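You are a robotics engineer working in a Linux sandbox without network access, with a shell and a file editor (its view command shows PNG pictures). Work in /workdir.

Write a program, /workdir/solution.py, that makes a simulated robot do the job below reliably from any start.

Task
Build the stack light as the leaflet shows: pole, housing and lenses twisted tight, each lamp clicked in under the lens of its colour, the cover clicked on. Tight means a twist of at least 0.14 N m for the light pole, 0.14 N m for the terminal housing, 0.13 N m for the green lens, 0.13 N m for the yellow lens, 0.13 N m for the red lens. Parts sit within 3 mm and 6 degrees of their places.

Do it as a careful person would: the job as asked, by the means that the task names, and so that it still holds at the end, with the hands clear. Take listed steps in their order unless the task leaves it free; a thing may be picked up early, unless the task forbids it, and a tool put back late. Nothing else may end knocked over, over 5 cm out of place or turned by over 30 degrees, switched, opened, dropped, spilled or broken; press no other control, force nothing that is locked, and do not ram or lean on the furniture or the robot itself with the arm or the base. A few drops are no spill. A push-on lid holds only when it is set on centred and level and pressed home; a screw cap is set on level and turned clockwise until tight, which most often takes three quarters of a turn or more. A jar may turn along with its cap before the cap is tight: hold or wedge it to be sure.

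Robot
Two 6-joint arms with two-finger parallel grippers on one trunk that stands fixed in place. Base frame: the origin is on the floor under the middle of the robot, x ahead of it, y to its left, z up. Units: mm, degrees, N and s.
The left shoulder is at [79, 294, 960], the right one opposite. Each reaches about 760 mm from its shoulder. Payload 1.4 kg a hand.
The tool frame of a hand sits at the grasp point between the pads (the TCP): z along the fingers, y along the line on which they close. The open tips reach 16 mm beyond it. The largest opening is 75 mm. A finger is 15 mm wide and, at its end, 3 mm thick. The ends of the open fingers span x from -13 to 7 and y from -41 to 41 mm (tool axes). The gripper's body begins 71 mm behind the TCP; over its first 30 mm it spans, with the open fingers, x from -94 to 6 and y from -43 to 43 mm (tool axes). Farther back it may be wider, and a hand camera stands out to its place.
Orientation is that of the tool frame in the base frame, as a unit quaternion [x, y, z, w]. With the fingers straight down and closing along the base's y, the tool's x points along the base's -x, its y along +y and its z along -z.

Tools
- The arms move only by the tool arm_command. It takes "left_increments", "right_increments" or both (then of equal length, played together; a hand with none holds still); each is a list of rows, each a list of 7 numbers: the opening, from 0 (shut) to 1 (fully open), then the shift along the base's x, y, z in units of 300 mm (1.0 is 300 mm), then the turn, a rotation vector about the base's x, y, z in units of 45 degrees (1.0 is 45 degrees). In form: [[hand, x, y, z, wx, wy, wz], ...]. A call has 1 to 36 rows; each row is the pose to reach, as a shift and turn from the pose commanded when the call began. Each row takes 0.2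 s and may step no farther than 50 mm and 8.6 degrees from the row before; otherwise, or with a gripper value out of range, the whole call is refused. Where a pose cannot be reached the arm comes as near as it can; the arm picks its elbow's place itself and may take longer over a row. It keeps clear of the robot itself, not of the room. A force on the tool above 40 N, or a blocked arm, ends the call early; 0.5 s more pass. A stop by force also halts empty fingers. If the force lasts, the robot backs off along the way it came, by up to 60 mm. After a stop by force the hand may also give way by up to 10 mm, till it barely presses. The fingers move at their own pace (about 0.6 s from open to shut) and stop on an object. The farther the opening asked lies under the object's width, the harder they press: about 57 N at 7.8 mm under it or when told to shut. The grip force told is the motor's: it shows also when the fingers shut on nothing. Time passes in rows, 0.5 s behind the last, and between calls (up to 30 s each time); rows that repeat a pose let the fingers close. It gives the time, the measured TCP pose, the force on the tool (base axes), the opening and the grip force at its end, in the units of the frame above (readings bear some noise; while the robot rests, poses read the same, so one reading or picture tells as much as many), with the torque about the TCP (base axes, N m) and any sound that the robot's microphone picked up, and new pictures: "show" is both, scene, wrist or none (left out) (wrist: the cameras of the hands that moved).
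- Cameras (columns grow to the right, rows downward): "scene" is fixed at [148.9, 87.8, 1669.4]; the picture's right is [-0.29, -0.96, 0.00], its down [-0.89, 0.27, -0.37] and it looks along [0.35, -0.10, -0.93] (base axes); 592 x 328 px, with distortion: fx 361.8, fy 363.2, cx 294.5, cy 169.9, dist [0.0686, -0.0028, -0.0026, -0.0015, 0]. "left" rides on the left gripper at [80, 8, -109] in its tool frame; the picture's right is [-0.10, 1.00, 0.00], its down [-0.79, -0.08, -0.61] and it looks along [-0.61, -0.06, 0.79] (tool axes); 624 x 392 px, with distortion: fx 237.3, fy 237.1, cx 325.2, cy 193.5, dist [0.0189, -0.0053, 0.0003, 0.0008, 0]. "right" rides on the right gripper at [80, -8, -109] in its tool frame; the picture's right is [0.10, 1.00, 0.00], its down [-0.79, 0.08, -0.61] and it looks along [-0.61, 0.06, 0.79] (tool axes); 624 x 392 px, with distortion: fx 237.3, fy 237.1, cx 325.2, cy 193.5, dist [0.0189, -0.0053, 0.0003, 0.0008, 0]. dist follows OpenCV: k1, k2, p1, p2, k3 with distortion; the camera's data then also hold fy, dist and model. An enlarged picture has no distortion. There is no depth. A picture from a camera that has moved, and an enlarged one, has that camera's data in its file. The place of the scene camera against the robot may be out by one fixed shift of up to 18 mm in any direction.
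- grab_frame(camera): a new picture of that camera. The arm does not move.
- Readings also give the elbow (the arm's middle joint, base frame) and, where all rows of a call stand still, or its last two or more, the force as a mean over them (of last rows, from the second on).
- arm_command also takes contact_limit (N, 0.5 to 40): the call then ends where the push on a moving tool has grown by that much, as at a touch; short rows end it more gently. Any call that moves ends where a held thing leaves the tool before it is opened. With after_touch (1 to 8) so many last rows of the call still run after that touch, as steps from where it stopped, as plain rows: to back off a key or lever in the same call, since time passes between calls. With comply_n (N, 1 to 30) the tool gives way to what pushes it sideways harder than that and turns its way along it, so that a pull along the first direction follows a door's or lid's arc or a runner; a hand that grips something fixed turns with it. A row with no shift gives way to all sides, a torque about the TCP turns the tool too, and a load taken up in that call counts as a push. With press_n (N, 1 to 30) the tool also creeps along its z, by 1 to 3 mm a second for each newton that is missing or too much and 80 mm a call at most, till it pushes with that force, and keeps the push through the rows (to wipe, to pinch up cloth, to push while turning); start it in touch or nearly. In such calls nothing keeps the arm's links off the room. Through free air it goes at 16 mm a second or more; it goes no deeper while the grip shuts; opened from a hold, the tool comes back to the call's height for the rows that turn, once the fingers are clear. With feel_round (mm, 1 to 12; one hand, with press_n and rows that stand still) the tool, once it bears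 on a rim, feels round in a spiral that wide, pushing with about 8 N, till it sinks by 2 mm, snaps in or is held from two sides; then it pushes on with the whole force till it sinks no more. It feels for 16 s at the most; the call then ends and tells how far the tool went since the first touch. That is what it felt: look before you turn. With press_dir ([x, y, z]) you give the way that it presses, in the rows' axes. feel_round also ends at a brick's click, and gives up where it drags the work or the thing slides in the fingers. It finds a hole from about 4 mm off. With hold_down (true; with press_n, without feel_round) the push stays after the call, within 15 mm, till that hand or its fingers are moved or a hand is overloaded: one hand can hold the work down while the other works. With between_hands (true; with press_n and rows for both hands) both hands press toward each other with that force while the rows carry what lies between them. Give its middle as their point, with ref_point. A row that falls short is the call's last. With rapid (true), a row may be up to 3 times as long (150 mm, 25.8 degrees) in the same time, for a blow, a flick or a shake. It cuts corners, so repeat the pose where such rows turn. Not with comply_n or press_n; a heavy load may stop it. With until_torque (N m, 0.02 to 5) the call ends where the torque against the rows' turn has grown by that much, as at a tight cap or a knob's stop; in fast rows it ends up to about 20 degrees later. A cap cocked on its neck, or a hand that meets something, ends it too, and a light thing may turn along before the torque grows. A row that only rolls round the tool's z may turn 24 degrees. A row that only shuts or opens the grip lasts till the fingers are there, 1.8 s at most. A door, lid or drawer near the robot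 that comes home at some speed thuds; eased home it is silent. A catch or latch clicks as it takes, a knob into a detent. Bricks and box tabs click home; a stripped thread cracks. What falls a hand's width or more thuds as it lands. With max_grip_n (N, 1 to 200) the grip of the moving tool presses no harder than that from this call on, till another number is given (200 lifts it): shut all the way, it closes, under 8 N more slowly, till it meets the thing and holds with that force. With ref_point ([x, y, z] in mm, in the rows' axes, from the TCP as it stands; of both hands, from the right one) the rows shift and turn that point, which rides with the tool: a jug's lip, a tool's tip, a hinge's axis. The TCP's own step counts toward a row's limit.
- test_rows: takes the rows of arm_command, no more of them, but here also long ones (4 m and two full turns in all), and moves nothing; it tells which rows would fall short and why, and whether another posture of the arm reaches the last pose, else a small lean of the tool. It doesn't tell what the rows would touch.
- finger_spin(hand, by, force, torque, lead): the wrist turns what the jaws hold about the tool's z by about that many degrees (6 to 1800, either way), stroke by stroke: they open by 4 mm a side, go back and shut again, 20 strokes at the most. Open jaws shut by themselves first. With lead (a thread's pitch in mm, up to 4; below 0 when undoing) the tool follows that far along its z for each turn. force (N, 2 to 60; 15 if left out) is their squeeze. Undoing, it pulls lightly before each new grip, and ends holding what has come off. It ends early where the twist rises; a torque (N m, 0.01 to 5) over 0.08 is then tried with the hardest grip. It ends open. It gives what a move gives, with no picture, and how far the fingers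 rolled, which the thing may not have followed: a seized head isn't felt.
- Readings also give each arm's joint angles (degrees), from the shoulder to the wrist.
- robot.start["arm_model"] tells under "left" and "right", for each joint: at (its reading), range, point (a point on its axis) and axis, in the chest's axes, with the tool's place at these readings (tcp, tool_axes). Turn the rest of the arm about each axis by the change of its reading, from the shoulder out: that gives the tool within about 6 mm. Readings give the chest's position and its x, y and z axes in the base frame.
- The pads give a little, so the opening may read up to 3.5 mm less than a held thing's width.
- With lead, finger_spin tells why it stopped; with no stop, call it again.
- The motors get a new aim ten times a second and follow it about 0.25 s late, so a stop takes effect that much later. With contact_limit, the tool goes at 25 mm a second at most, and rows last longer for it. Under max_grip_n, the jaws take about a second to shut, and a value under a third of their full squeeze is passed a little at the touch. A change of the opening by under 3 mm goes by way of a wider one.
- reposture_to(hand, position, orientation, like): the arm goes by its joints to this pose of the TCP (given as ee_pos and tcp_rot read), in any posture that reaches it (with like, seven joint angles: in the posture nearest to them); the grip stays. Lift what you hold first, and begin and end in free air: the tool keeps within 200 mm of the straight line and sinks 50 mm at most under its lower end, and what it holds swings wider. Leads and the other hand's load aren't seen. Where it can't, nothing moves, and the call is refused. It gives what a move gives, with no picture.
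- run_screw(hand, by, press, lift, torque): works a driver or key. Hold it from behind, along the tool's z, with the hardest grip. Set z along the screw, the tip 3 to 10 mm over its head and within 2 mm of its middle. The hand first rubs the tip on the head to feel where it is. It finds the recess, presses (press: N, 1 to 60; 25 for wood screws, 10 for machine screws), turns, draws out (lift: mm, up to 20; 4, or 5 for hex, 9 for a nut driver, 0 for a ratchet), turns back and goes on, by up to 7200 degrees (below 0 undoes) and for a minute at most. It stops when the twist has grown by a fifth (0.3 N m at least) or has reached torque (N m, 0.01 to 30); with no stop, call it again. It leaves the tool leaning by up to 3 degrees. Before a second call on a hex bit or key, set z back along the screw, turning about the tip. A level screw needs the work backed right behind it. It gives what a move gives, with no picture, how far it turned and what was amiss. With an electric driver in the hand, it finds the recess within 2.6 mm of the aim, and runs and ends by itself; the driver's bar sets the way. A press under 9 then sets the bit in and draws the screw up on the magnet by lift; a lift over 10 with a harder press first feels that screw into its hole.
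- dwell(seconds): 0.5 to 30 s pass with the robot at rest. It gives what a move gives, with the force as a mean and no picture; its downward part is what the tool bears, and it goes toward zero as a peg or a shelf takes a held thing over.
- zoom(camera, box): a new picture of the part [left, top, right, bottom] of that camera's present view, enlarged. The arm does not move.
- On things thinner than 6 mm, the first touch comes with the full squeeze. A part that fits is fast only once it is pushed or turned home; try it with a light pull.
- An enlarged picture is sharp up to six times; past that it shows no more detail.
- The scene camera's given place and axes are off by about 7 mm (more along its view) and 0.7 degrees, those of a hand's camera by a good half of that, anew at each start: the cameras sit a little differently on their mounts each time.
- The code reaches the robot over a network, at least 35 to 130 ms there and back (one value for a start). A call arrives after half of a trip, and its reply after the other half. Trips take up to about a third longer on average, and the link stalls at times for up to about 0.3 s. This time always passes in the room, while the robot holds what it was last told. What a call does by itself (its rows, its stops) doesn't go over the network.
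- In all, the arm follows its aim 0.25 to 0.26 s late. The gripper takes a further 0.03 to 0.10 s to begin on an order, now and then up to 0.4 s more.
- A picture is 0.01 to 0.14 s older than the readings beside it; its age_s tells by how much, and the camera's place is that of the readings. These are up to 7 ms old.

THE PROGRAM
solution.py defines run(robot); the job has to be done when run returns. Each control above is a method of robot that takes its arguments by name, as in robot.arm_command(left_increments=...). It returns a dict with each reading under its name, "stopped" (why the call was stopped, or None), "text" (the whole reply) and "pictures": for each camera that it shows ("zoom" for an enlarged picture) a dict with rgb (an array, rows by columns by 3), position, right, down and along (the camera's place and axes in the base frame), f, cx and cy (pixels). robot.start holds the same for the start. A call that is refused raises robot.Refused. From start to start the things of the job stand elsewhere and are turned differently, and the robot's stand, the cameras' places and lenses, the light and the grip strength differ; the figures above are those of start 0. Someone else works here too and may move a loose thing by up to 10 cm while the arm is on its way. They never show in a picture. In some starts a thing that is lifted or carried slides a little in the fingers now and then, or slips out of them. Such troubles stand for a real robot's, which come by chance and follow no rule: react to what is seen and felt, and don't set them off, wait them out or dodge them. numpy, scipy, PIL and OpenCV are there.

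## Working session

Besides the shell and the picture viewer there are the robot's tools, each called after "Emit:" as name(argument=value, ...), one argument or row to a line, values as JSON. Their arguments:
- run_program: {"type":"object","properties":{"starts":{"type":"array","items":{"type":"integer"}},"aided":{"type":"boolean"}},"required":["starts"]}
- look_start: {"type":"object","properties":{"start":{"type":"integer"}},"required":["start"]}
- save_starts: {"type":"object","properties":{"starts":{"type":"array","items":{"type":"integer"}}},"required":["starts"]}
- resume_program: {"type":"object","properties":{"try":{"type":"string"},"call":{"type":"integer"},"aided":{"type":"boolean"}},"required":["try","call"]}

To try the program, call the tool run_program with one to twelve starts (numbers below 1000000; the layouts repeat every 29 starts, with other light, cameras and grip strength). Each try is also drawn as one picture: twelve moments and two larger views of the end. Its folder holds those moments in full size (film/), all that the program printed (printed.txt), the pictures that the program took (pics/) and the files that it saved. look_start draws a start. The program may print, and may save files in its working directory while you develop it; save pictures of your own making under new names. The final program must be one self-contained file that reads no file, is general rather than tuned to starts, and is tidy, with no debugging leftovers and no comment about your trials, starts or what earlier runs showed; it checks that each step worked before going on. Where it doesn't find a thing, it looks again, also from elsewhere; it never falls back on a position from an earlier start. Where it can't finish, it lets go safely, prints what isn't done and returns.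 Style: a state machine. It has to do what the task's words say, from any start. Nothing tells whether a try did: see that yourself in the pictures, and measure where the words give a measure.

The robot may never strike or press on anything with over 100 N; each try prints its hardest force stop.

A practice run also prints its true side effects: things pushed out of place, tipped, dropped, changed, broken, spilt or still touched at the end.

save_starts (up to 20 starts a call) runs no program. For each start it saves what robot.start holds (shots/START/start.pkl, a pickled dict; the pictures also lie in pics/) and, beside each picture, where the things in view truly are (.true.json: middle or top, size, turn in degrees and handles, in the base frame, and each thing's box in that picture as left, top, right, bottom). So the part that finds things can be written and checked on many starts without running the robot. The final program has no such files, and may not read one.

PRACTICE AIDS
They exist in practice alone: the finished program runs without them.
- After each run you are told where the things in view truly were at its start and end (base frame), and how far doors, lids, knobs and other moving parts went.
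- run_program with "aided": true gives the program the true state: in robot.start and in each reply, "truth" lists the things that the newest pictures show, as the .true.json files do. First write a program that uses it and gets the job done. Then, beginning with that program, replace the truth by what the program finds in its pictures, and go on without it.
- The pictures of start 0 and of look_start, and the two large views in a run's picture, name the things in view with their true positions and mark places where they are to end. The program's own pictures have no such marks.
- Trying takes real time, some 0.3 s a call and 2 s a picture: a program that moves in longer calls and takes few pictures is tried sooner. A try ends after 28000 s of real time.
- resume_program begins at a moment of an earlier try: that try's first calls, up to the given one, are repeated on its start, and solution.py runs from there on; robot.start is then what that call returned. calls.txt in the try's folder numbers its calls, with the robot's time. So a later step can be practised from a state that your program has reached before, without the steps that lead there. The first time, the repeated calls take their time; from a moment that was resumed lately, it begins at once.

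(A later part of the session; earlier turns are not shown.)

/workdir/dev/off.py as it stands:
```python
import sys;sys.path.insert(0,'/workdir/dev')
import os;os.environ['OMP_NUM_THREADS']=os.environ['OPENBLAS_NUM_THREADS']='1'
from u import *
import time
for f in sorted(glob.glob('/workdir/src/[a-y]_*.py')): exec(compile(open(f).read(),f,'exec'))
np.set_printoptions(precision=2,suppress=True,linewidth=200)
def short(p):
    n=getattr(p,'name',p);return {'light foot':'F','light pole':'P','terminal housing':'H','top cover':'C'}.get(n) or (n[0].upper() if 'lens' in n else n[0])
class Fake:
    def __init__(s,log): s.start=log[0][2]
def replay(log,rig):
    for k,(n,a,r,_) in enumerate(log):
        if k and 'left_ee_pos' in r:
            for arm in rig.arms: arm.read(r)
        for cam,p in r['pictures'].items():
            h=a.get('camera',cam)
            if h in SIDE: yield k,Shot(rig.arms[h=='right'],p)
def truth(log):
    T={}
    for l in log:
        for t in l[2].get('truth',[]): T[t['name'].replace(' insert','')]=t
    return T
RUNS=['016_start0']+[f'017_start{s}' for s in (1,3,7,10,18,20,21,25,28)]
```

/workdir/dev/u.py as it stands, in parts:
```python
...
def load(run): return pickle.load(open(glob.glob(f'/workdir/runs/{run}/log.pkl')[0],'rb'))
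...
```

View /workdir/start0/pics/000_scene.png

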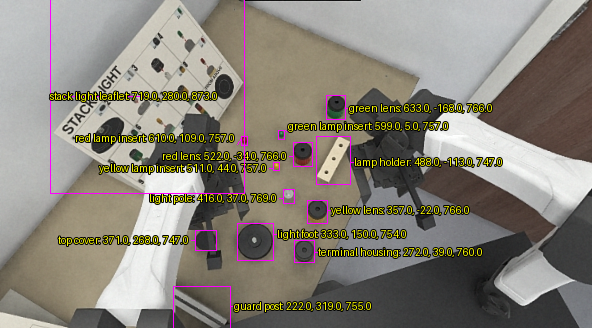

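```bash
cd /workdir; cat exp/h.py; for i in 5 6 7 8 10; do echo "# e$i"; cat exp/e$i.py; done; cat runs/019_start0/printed.txt | head; ls runs/019_start0 runs/019_start0/film
```

```text
def st(a,tag=''):
    T=a.tool();say(tag,a.hand,T[:3,3],'z',np.degrees(T[:2,2]),'yaw',round(heading(-T[:3,0]),1),'lag',a.aim-a.q,'F',a.force,'M',a.torque,'op',a.opening,a.rig.reading[a.hand+'_grip_force'])
def tr(*ns): say('truth',[(n,SPY.truth[n]['centre'],SPY.truth[n]['yaw'],SPY.truth[n]['tilt'],{k:v for k,v in SPY.truth[n].items() if k not in('name','centre','size','yaw','tilt','box')}) for n in ns])
def ball(p,r,z0=None,z1=None): return np.array(p)+box((-r,r),(-r,r),(-r if z0 is None else z0,r if z1 is None else z1))
def look(a,pts=None): return a.rig.observe(a,a.rig.picture(a,pts))
def at(a,p,yaw=0,tilt=0): return pose(attitude(a.bearing(p)+yaw,tilt),p)
def setup(robot):
    rig=Rig(robot);L,R=rig.arms['left'],rig.arms['right']
    for n,t in SPY.truth.items(): rig.put(rig.parts[n],None,t['centre'][:2]+[740],UP,[.4,.4,.05],.05)
    for a in(L,R):
        v=View.of(robot.start['pictures'][a.hand]);say('fing',rig.observe_fingers(a,v));rig.observe(a,v)
    for a,p,y,t in[(L,[400,200,880],50,0),(L,[380,230,860],-60,10),(R,[420,-100,880],50,0),(R,[450,-60,860],-30,10),(R,[400,-120,860],0,35)]:
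        a.move(at(a,p,y,t));look(a)
    for a in(L,R): say('fing',rig.observe_fingers(a,rig.picture(a,apply(a.tool(),box((0,),(-50,50),(-30,16))))))
    return rig,L,R
def watch(R,p,dist=200,tilt=45):
    b=R.bearing(p);R.move(pose(attitude(b,tilt),p-level(b)*dist+[0,0,70]));look(R)
def pick(a,part,z,yaw=0,tilt=0,force=200):
    rig=a.rig;p=rig.place(part)[0]+[0,0,z];a.grip=min(75,2*part.radius+30)
    a.move(at(a,p+[0,0,70],yaw,tilt));look(a);look(a,ball(p,part.radius,-z,part.height-z))
    p=rig.place(part)[0]+[0,0,z];G=at(a,p,yaw,tilt);G=shifted(G,G[:3,0]*3);a.move(G,8);st(a,'down');say('want',G[:3,3]);a.settle(G);st(a,'settled')
    a.set_grip(0,force);st(a,'grip');b,ax=rig.place(part);rig.put(part,a,b,ax,[.3,1.5,.3],.3);say('inhand',rig.belief[part])
    a.move(shifted(a.tool(),[0,0,70]),10);look(a,ball(rig.place(part)[0],part.radius+5,0,part.height));say('inhand',rig.belief[part]);tr(part.name)
def goal(a,part,seat,gap):
    b,ax=a.rig.place(part);return shifted(turned(a.tool(),turn_between(ax,UP),b),seat+UP*gap-b)
def rel(rig,part,under,tag=''):
    b,ax=rig.place(part);say(tag,'rel',b-rig.place(under)[0],np.degrees(ax[:2]))
def both(a,part,under,h):
    rig=a.rig;s=rig.place(under)[0]+UP*h;rig.belief.loosen(part,[.2,.2,.2,.005,.005,.005]);rel(rig,part,under,'pred')
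    look(a,ball(s,30,-20,part.height+15));rel(rig,part,under,'own');look(rig.other(a),ball(s,30,-20,part.height+15));rel(rig,part,under,'other')
def pushq(a,F,at_,M=0): return a.chain.torques(a.q,np.array([0,0,-F]),at_,np.array([0,0,M]))/STIFFNESS
def tq(*ns): return ' '.join(f"{short(n)}{[int(v) for v in SPY.truth[n]['centre']]}y{SPY.truth[n]['yaw']:.0f}t{SPY.truth[n]['tilt']}" for n in ns)
SEAT={'foot':20,'pole':50,'housing':34,'lens':46}
def seat_of(rig,part,under):
    b,ax=rig.place(under);return b+ax*(under.height-9 if part.kind=='lamp' else SEAT[under.kind])
def gap(rig,part,under): return rig.place(part)[0]-seat_of(rig,part,under)
def sm(a): return f"F{a.force} M{a.torque} lag{a.aim-a.q-a.bracing(a.q,a.press)+a.droop} op{a.opening}"
def seeall(a,part,under,own=True):
    rig=a.rig;s=seat_of(rig,part,under);pts=np.vstack([ball(s,30,-30,part.height+10)])
    if own: look(a,pts)
    look(rig.other(a),pts)
def offer(a,part,under,yaw,tilt,high,low,rest):
    rig=a.rig;seat=lambda:seat_of(rig,part,under);z=(a.tool()[:3,3]-rig.place(part)[0])[2]
    T=a.tool();a.move(shifted(T,[0,0,max(0,seat()[2]+high+z+5-T[2,3])*.5]))
    G=at(a,seat()+[0,0,high+z+5],yaw,tilt);d=unit((a.tool()-G)[:3,3]*[1,1,0]);a.move(shifted(G,d*70));a.move(G,12);look(a)
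    a.move(goal(a,part,seat(),high),8)
    for g in(high,low+1,low,low,rest):
        rig.belief.loosen(part,[.2,.2,.2,.005,.005,.005]);seeall(a,part,under);say('gap',gap(rig,part,under),np.degrees(rig.place(part)[1][:2]))
        if gap(rig,part,under)[2]>g+8: a.move(goal(a,part,seat(),g+4),5)
        a.settle(goal(a,part,seat(),g))
    rig.belief.loosen(part,[.2,.2,.2,.005,.005,.005]);seeall(a,part,under);say('set gap',gap(rig,part,under),np.degrees(rig.place(part)[1][:2]),sm(a),tq(part.name,'foot'))
def release(a,part,under):
    rig=a.rig;a.bear(0);a.set_grip(min(75,2*part.radius+25));rig.put(part,under,*rig.place(part),[.3,.3,1],.5)
def stroke(a,part,under,z,press,y0=100,y1=-100,n=2,**opt):
    rig=a.rig;foot=rig.parts['foot']
    if part.holder is not a:
        p=rig.place(part)[0]+UP*z;y=wrap(heading(-a.tool()[:3,0])-a.bearing(p))
        a.follow([a.angles(at(a,p,v)) for v in np.linspace(y,y0,2+int(abs(y-y0)/16))],rapid=True)
        rig.belief.loosen(foot,[1,1,0,0,0,0]);seeall(a,part,under);p=rig.place(part)[0]+UP*z
        G=at(a,p,y0);a.settle(shifted(G,G[:3,0]*3));a.set_grip(0)
        rig.belief.loosen(foot,[1,1,0,0,0,0]);seeall(a,part,under)
    else: rig.put(part,under,*rig.place(part),[.3,.3,.5],.5)
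    a.bear(press);say('start',gap(rig,part,under),sm(a),tq(part.name,under.name,'foot'))
    G=a.tool();c=rig.place(part)[0];ys=np.linspace(0,y1-y0,n+1)
    for u,v in zip(ys,ys[1:]):
        a.follow([a.angles(shifted(turned(G,[0,0,d],c),UP*d/180)) for d in np.linspace(u,v,2+int(abs(u-v)/6.5))[1:]],**opt)
        rig.belief.loosen(foot,[2,2,.1,.005,.005,0]);rig.belief.loosen(part,[0,0,.7,0,0,0]);seeall(a,part,under,False)
        say('turn',press,f'{v:.0f}',gap(rig,part,under),sm(a),tq(part.name,under.name,'foot'));m=a.torque[2]
        if m>.3: break
    a.bear(0);a.set_grip(min(75,2*part.radius+25));rig.put(foot,None,rig.place(foot)[0]*[1,1,0]+UP*740,UP,[1,1,.05],.05);return m
def click(a,part,under,Fs):
    rig=a.rig
    for F in Fs:
        a.bear(F);rig.belief.loosen(part,[.5,.5,1,.01,.01,.01]);seeall(a,part,under);say('push',F,gap(rig,part,under),sm(a),tq(part.name,under.name,'foot'))
        if any('click' in l[2]['text'] for l in SPY.log[-3:]): break
    release(a,part,under);a.move(shifted(a.tool(),-a.tool()[:3,2]*45),10);seeall(a,part,under);say('done',gap(rig,part,under),tq(part.name))
# e5
def main(robot):
    rig,L,R=setup(robot);P=rig.parts;foot,pole=P['foot'],P['pole']
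    watch(R,rig.place(foot)[0]+[0,0,50])
    pick(L,pole,38)
    offer(L,pole,foot,100,0,16,11,5)
    for k in range(5): stroke(L,pole,foot,38,5)
    ckpt(rig,'a')
    for F in(5,10,15,20,25): stroke(L,pole,foot,38,F,60,-60,4)
    L.move(shifted(L.tool(),[0,0,70]),10)
    ckpt(rig,'b')
# e6
def main(robot):
    rig=restore('009_start0','b');L,R=rig.arms['left'],rig.arms['right'];P=rig.parts;foot,pole,H=P['foot'],P['pole'],P['housing']
    watch(R,rig.place(foot)[0]+[0,0,110],260,55)
    pick(L,H,22,-90)
    offer(L,H,pole,100,0,16,11,5)
    for k in range(7):
        if stroke(L,H,pole,22,5,n=2 if k<4 else 4)>.3: break
    L.move(shifted(L.tool(),[0,0,60]),10)
    ckpt(rig,'c')
    lamp,lens=P['yellow lamp'],P['yellow lens']
    pick(L,lamp,28,0,22)
    offer(L,lamp,H,0,22,8,3,-2)
    ckpt(rig,'d')
    click(L,lamp,H,[3,6,9,12,16,20,25])
    ckpt(rig,'e')
    L.move(at(L,[360,40,920]))
    pick(L,lens,30,0,0)
    offer(L,lens,H,100,0,34,9,1)
    ckpt(rig,'f')
    for k in range(3):
        if stroke(L,lens,H,30,5,n=8)>.3: break
    L.move(shifted(L.tool(),[0,0,60]),10)
    ckpt(rig,'g')
    C=P['cover'];L.move(at(L,[380,280,920]))
    pick(L,C,19,0,0)
    offer(L,C,lens,0,0,14,9,3)
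    ckpt(rig,'h')
    click(L,C,lens,[3,6,9,12,16,20,25])
# e7
def main(robot):
    rig=restore('011_start0','c');L,R=rig.arms['left'],rig.arms['right'];P=rig.parts;foot,pole,H=P['foot'],P['pole'],P['housing']
    for p in P.values(): p.profile=Part(p.name).profile
    lamp,lens=P['green lamp'],P['green lens']
    pick(L,lamp,33,0,35)
    offer(L,lamp,H,0,35,16,12,4)
    ckpt(rig,'d')
    click(L,lamp,H,[3,6,9,12,16,20,25])
    ckpt(rig,'e')
    L.move(at(L,[400,260,950]))
    R.move(at(R,[450,-170,900],0,30))
    pick(R,lens,30,0,30)
    R.move(at(R,[430,30,850],0,30));look(R);R.move(goal(R,lens,np.array([430,30,740]),3),8);R.settle(goal(R,lens,np.array([430,30,740]),-2));R.set_grip(75)
    rig.put(lens,None,rig.place(lens)[0]*[1,1,0]+UP*740,UP,[2,2,.05],.05);R.move(shifted(R.tool(),[-20,-20,70]),10);look(R)
    say('lag',R.aim-R.q);T=R.chain.forward(R.aim);G=shifted(T,[-20,-50,20])
    rig.call('reposture_to',hand='right',position=G[:3,3].tolist(),orientation=Rotation.from_matrix(G[:3,:3]).as_quat().tolist());R.aim=R.chain.solve(G);say('lag',R.aim-R.q,R.droop)
    for i in range(3): R.settle(R.tool());say('lag',R.aim-R.q,R.droop)
    watch(R,rig.place(foot)[0]+[0,0,130],230,45)
    L.move(at(L,[460,120,950]));L.move(at(L,[440,30,900]))
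    pick(L,lens,30,50,0)
    L.move(at(L,[440,30,920],50))
    offer(L,lens,H,100,0,30,9,2)
    ckpt(rig,'f')
    for k in range(3):
        if stroke(L,lens,H,30,5,n=5)>.3: break
    L.move(shifted(L.tool(),[0,0,60]),10)
    ckpt(rig,'g')
# e8
def main(robot):
    rig=restore('012_start0','e');L,R=rig.arms['left'],rig.arms['right'];P=rig.parts;foot,pole,H=P['foot'],P['pole'],P['housing']
    for p in P.values(): p.profile=Part(p.name).profile
    lamp,lens=P['green lamp'],P['green lens']
    rig.put(lamp,H,seat_of(rig,lamp,H),UP,[.1,.1,1],.2)
    L.move(at(L,[400,260,950]))
    R.move(at(R,[450,-170,900],0,30))
    pick(R,lens,30,0,30)
    R.move(at(R,[430,30,850],0,30));look(R);R.move(goal(R,lens,np.array([430,30,740]),3),8);R.settle(goal(R,lens,np.array([430,30,740]),-2));R.set_grip(75)
    rig.put(lens,None,rig.place(lens)[0]*[1,1,0]+UP*740,UP,[2,2,.05],.05);R.move(shifted(R.tool(),[-20,-20,70]),10);look(R)
    watch(R,rig.place(foot)[0]+[0,0,130],260,45)
    L.move(at(L,[420,120,920],50));L.move(at(L,[430,30,880],50))
    pick(L,lens,30,50,0)
    L.move(at(L,[410,50,900],50))
    offer(L,lens,H,100,0,30,9,4)
    ckpt(rig,'f')
    for k in range(4):
        if stroke(L,lens,H,30,5,n=5)>.3: break
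    L.move(shifted(L.tool(),[0,0,60]),10)
    ckpt(rig,'g')
# e10
def main(robot):
    rig,L,R=setup(robot);P=rig.parts;foot=P['foot']
    watch(R,np.array([400,130,800.]),220,45)
    pick(L,foot,29,0,40)
    st(L,'lifted');b,ax=rig.place(foot);say(b,np.degrees(ax[:2]))
    rig.belief.loosen(foot,[2,2,2,.1,.1,.1]);look(R,ball(b,60));look(L);b,ax=rig.place(foot);say(b,np.degrees(ax[:2]));tr('foot')
    L.settle(L.tool());st(L,'settled')
    s=np.array([440,170,740.])
    L.move(goal(L,foot,s,30),10);look(R);look(L);say(rig.place(foot));tr('foot')
    L.move(goal(L,foot,s,0),5);st(L,'down');L.settle(goal(L,foot,s,-1));st(L,'down');L.set_grip(75)
    L.move(shifted(L.tool(),[0,0,80]),10);look(L);tr('foot')
runs/019_start0:
calls.txt
film
film.png
log.pkl
log.txt
pics
printed.txt
solution.py

runs/019_start0/film:
00_0s.png
01_13s.png
02_34s.png
03_50s.png
04_67s.png
05_82s.png
06_105s.png
07_121s.png
08_138s.png
09_162s.png
10_196s.png
11_215s.png
```

```bash
cd /workdir; python3 -c "
import pickle
l=pickle.load(open('runs/019_start0/log.pkl','rb'))
print(len(l));print(l[3][2]['text']);print([k for k in l[3][2]]);
for t in l[0][2].get('truth',[])[:20]: print(t)
m=l[0][2]['arm_model']['left'];print(m['range'])
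for n,a,r,_ in l[:40]: print(n,r.get('time'),len(a.get('left_increments',a.get('right_increments',[]))))
"; cat dev/t14.py dev/t16.py
```

```text
47
time: 10.6
left_ee_pos: [346.9, 195.7, 956.9]
left_tcp_rot: [0.003, 1.0, 0.005, 0.009]
left_contact_force: [-0.1, 0.1, 0.0]
left_wrist_torque: [0.0, -0.01, 0.01]
left_opening: 75.0
left_grip_force: 0.2
left_joint angles: [18.0, 15.9, 0.0, 91.6, 71.8, 90.9, 17.6]
left_elbow: [148.0, 271.9, 1214.0]
right_ee_pos: [392.6, -296.3, 899.5]
right_tcp_rot: [0.002, 0.976, -0.001, 0.22]
right_contact_force: [0.6, -0.1, -0.7]
right_wrist_torque: [-0.03, -0.01, 0.0]
right_opening: 75.0
right_grip_force: 0.1
right_joint angles: [0.8, 2.8, 0.0, 121.4, 30.4, 90.5, 0.9]
right_elbow: [92.9, -300.0, 1224.0]
right joints allow a turn about the tool's z of: [120.0, -120.0]
chest position: [0.2, -0.1, 960.0]
chest axes: [[1.0, 0.0, 0.0], [0.0, 1.0, 0.0], [0.0, 0.0, 1.0]]
['stopped', 'text', 'time', 'left_ee_pos', 'left_tcp_rot', 'left_contact_force', 'left_wrist_torque', 'left_opening', 'left_grip_force', 'left_joint angles', 'left_elbow', 'right_ee_pos', 'right_tcp_rot', 'right_contact_force', 'right_wrist_torque', 'right_opening', 'right_grip_force', 'right_joint angles', 'right_elbow', "right joints allow a turn about the tool's z of", 'chest position', 'chest axes', 'truth', 'pictures']
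{'name': 'light foot', 'centre': [333.0, 150.0, 754.0], 'size': [90.0, 90.0, 29.0], 'yaw': -127.0, 'tilt': 0, 'foot_top_z': [740.0, 769.0]}
{'name': 'light pole', 'centre': [416.0, 37.0, 769.0], 'size': [25.0, 25.0, 59.0], 'yaw': 146.0, 'tilt': 0, 'foot_top_z': [740.0, 799.0]}
{'name': 'terminal housing', 'centre': [272.0, 39.0, 760.0], 'size': [50.0, 50.0, 40.0], 'yaw': 48.0, 'tilt': 0, 'foot_top_z': [740.0, 780.0]}
{'name': 'green lamp insert', 'centre': [599.0, 5.0, 757.0], 'size': [16.0, 16.0, 34.0], 'yaw': -161.0, 'tilt': 0, 'foot_top_z': [740.0, 774.0]}
{'name': 'green lens', 'centre': [633.0, -168.0, 766.0], 'size': [50.0, 50.0, 52.0], 'yaw': -116.0, 'tilt': 0, 'foot_top_z': [740.0, 792.0]}
{'name': 'yellow lamp insert', 'centre': [511.0, 44.0, 757.0], 'size': [16.0, 16.0, 34.0], 'yaw': 166.0, 'tilt': 0, 'foot_top_z': [740.0, 774.0]}
{'name': 'yellow lens', 'centre': [357.0, -22.0, 766.0], 'size': [50.0, 50.0, 52.0], 'yaw': 17.0, 'tilt': 0, 'foot_top_z': [740.0, 792.0]}
{'name': 'red lamp insert', 'centre': [610.0, 109.0, 757.0], 'size': [16.0, 16.0, 34.0], 'yaw': -72.0, 'tilt': 0, 'foot_top_z': [740.0, 774.0]}
{'name': 'red lens', 'centre': [522.0, -34.0, 766.0], 'size': [50.0, 50.0, 52.0], 'yaw': -120.0, 'tilt': 0, 'foot_top_z': [740.0, 792.0]}
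{'name': 'top cover', 'centre': [371.0, 268.0, 747.0], 'size': [50.0, 50.0, 15.0], 'yaw': 165.0, 'tilt': 0, 'foot_top_z': [740.0, 755.0]}
{'name': 'guard post', 'centre': [222.0, 319.0, 755.0], 'size': [30.0, 30.0, 209.0], 'yaw': -45.0, 'tilt': 90, 'foot_top_z': [740.0, 770.0]}
{'name': 'lamp holder', 'centre': [488.0, -113.0, 747.0], 'size': [136.0, 36.0, 14.0], 'yaw': -45.0, 'tilt': 0, 'foot_top_z': [740.0, 754.0]}
{'name': 'stack light leaflet', 'centre': [719.0, 280.0, 873.0], 'size': [420.0, 193.0, 265.0], 'yaw': -44.0, 'tilt': 0, 'foot_top_z': [740.0, 1005.0]}
[[-148.0, 173.0], [-88.0, 118.0], [0.0, 0.0], [2.0, 175.0], [-88.0, 88.0], [2.0, 178.0], [-118.0, 118.0]]
start 0.0 0
arm_command 2.6 10
arm_command 6.6 17
arm_command 10.6 17
arm_command 13.4 11
arm_command 19.8 29
arm_command 26.2 29
arm_command 30.2 17
arm_command 34.2 17
arm_command 37.0 11
arm_command 43.5 29
arm_command 49.9 29
arm_command 53.9 17
arm_command 57.9 17
arm_command 60.7 11
arm_command 67.1 29
arm_command 73.5 29
arm_command 77.5 17
arm_command 81.5 17
arm_command 84.3 11
arm_command 90.7 29
arm_command 97.1 29
arm_command 101.1 17
arm_command 105.1 17
arm_command 107.9 11
arm_command 114.3 29
arm_command 120.8 29
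arm_command 124.8 17
arm_command 128.8 17
arm_command 131.6 11
arm_command 138.0 29
arm_command 144.4 29
arm_command 148.4 17
arm_command 152.4 17
arm_command 155.2 11
arm_command 161.6 29
arm_command 168.0 29
arm_command 172.0 17
arm_command 176.0 17
arm_command 178.8 11
from off import *
def draw(space,rig,sc=2):
    im=np.dstack([255-space.heights*.6]*3);im[space.heights==0]=[200,230,180];im[space.heights==20]=[250,200,120];im[space.heights==40]=[200,200,250]
    im=cv2.resize(im.astype(np.uint8),None,fx=sc,fy=sc,interpolation=0);f=lambda p:tuple(int(v) for v in ((np.array(p[:2])-space.LOW)/space.CELL+.5)*sc)
    for p,(b,a) in rig.layout().items(): cv2.circle(im,f(b),int(p.radius*sc/5),COLOURS[int(p.profile[5 if p.radius<10 else 1,2])].tolist(),-1)
    for a in rig.arms: cv2.circle(im,f(a.chain.base),int(340*sc/5),(0,0,255))
    return im,f
def fin(im,sc=2): return im[60*sc:-30*sc,50*sc:].transpose(1,0,2)[::-1,::-1]
if __name__=='__main__':
  ims=[]
  for run in RUNS:
    rig,shots,T=pickle.load(open(f'/tmp/rig_{run[9:]}.pkl','rb'));t0=time.time();sp=Space(rig,shots);ims.append(fin(draw(sp,rig)[0]))
  print(time.time()-t0);sheet(ims,5,scale=.6)
import t15
from t15 import *
g0=t15.go
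def go(pl,arm,q,load=None):
    if pl.route(arm,q,load) is None:
        lay=pl.rig.layout();P=[arm.posture(),q];print(arm.hand,arm.tool()[:3,3],arm.tool(q)[:3,3],pl.clearance(arm,P,lay,arm.opening,load),pl.clearance(arm,P,lay,arm.opening,load,[pl.rig.other(arm).posture()]),pl.rig.other(arm).tool()[:3,3])
        for b in(arm.bearing(arm.tool(q)[:3,3]),arm.bearing(pl.site)):
          for r in(300,460):
            u=arm.solve(polar_pose(arm,b,r,CRUISE_Z,0,38));print('  ',r,u,pl.clearance(arm,[u],lay,arm.opening,load),pl.clearance(arm,[u],lay,arm.opening,load,[pl.rig.other(arm).posture()]))
    return g0(pl,arm,q,load)
t15.go=go
for s in('1','7','25'):
    rig,shots,T=pickle.load(open(f'/tmp/rig_{s}.pkl','rb'));dry(rig,Space(rig,shots))
```

```bash
cd /workdir; df -h . | tail -1; du -sh runs; ls runs/017_start1/pics | head -8; head -5 runs/017_start1/calls.txt; ls -la runs/017_start1/pics | head -6; ls runs/013_start0/pics | head -5;  head -3 runs/013_start0/calls.txt; grep -h REPLY runs/*/log.txt | cut -c1-260 | awk '{$1="";$2="";print}' | sort | uniq -c | sort -rn | head -20; ls /tmp/rig_*
```

```text
/dev/vda        252G  3.8G   78G   5% /
1.1G	runs
000_left.json
000_left.png
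000_right.json
000_right.png
000_scene.json
000_scene.png
004_left.json
004_left.png
1 2.3 s arm_command
2 6.0 s arm_command
3 6.1 s grab_frame
4 9.9 s arm_command
5 10.0 s grab_frame
total 4664
drwxr-xr-x 2 agent agent   4096 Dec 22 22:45 .
drwxr-xr-x 4 agent agent   4096 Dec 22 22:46 ..
-rw-r--r-- 1 agent agent    275 Jan  1  1970 000_left.json
-rw-r--r-- 1 agent agent 315885 Jan  1  1970 000_left.png
-rw-r--r-- 1 agent agent    275 Jan  1  1970 000_right.json
391_zoom.json
391_zoom.png
393_zoom.json
393_zoom.png
394_zoom.json
1 3.1 s arm_command
2 3.2 s grab_frame
3 8.8 s arm_command
     13   REPLY None ["left joints allow a turn about the tool's z of: [150.0, -90.0]"]
     12   REPLY None ['stops so far: 1']
      8   REPLY None ["left joints allow a turn about the tool's z of: [60.0, -180.0]"]
      8   REPLY None ["left joints allow a turn about the tool's z of: [10.0, -230.0]"]
      5   REPLY None ["left joints allow a turn about the tool's z of: [120.0, -120.0]"]
      5   REPLY None ["left joints allow a turn about the tool's z of: [0.0, -250.0]"]
      3   REPLY None ["left joints allow a turn about the tool's z of: [40.0, -200.0]"]
      3   REPLY None ["left joints allow a turn about the tool's z of: [140.0, -100.0]"]
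      3   REPLY None ["left joints allow a turn about the tool's z of: [110.0, -130.0]"]
      3   REPLY None ["left joints allow a turn about the tool's z of: [0.0, -240.0]"]
      2   REPLY None ['heard: pop']
      2   REPLY None ["left joints allow a turn about the tool's z of: [80.0, -160.0]"]
      2   REPLY None ["left joints allow a turn about the tool's z of: [70.0, -170.0]"]
      2   REPLY None ["left joints allow a turn about the tool's z of: [150.0, -100.0]"]
      1   REPLY stopped in row 12 (left hand): the arm was blocked; the commanded pose is now the measured one ['heard: snap', 'stops so far: 1', 'stopped in row 12 (left hand): the arm was blocked; the commanded pose is now the measured one']
      1   REPLY stopped in row 1 (left hand): the force on the tool passed its limit at 40 N (the readings are from after the stop); the commanded pose is now the measured one ['stopped in row 1 (left hand): the force on the tool passed its limit at 40 N (the rea
      1   REPLY None ['right hand out of reach, approached as far as the arm can: row 7 (row 7: the arm would meet the other arm; short by 27.0 mm and 3.0 degrees)', 'stops so far: 1']
      1   REPLY None ['right hand out of reach, approached as far as the arm can: row 23 (row 23: the arm would meet the other arm; short by 5.0 mm and 0.0 degrees)', 'stops so far: 1']
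      1   REPLY None ['right hand out of reach, approached as far as the arm can: row 2 (row 2: the arm is stretched; short by 17.0 mm and 0.0 degrees)', 'stops so far: 1']
      1   REPLY None ['right hand out of reach, approached as far as the arm can: row 1 (row 1: the arm would meet the other arm; short by 2.0 mm and 8.0 degrees)', 'stops so far: 1']
/tmp/rig_0.pkl
/tmp/rig_1.pkl
/tmp/rig_10.pkl
/tmp/rig_18.pkl
/tmp/rig_20.pkl
/tmp/rig_21.pkl
/tmp/rig_25.pkl
/tmp/rig_28.pkl
/tmp/rig_3.pkl
/tmp/rig_7.pkl
```

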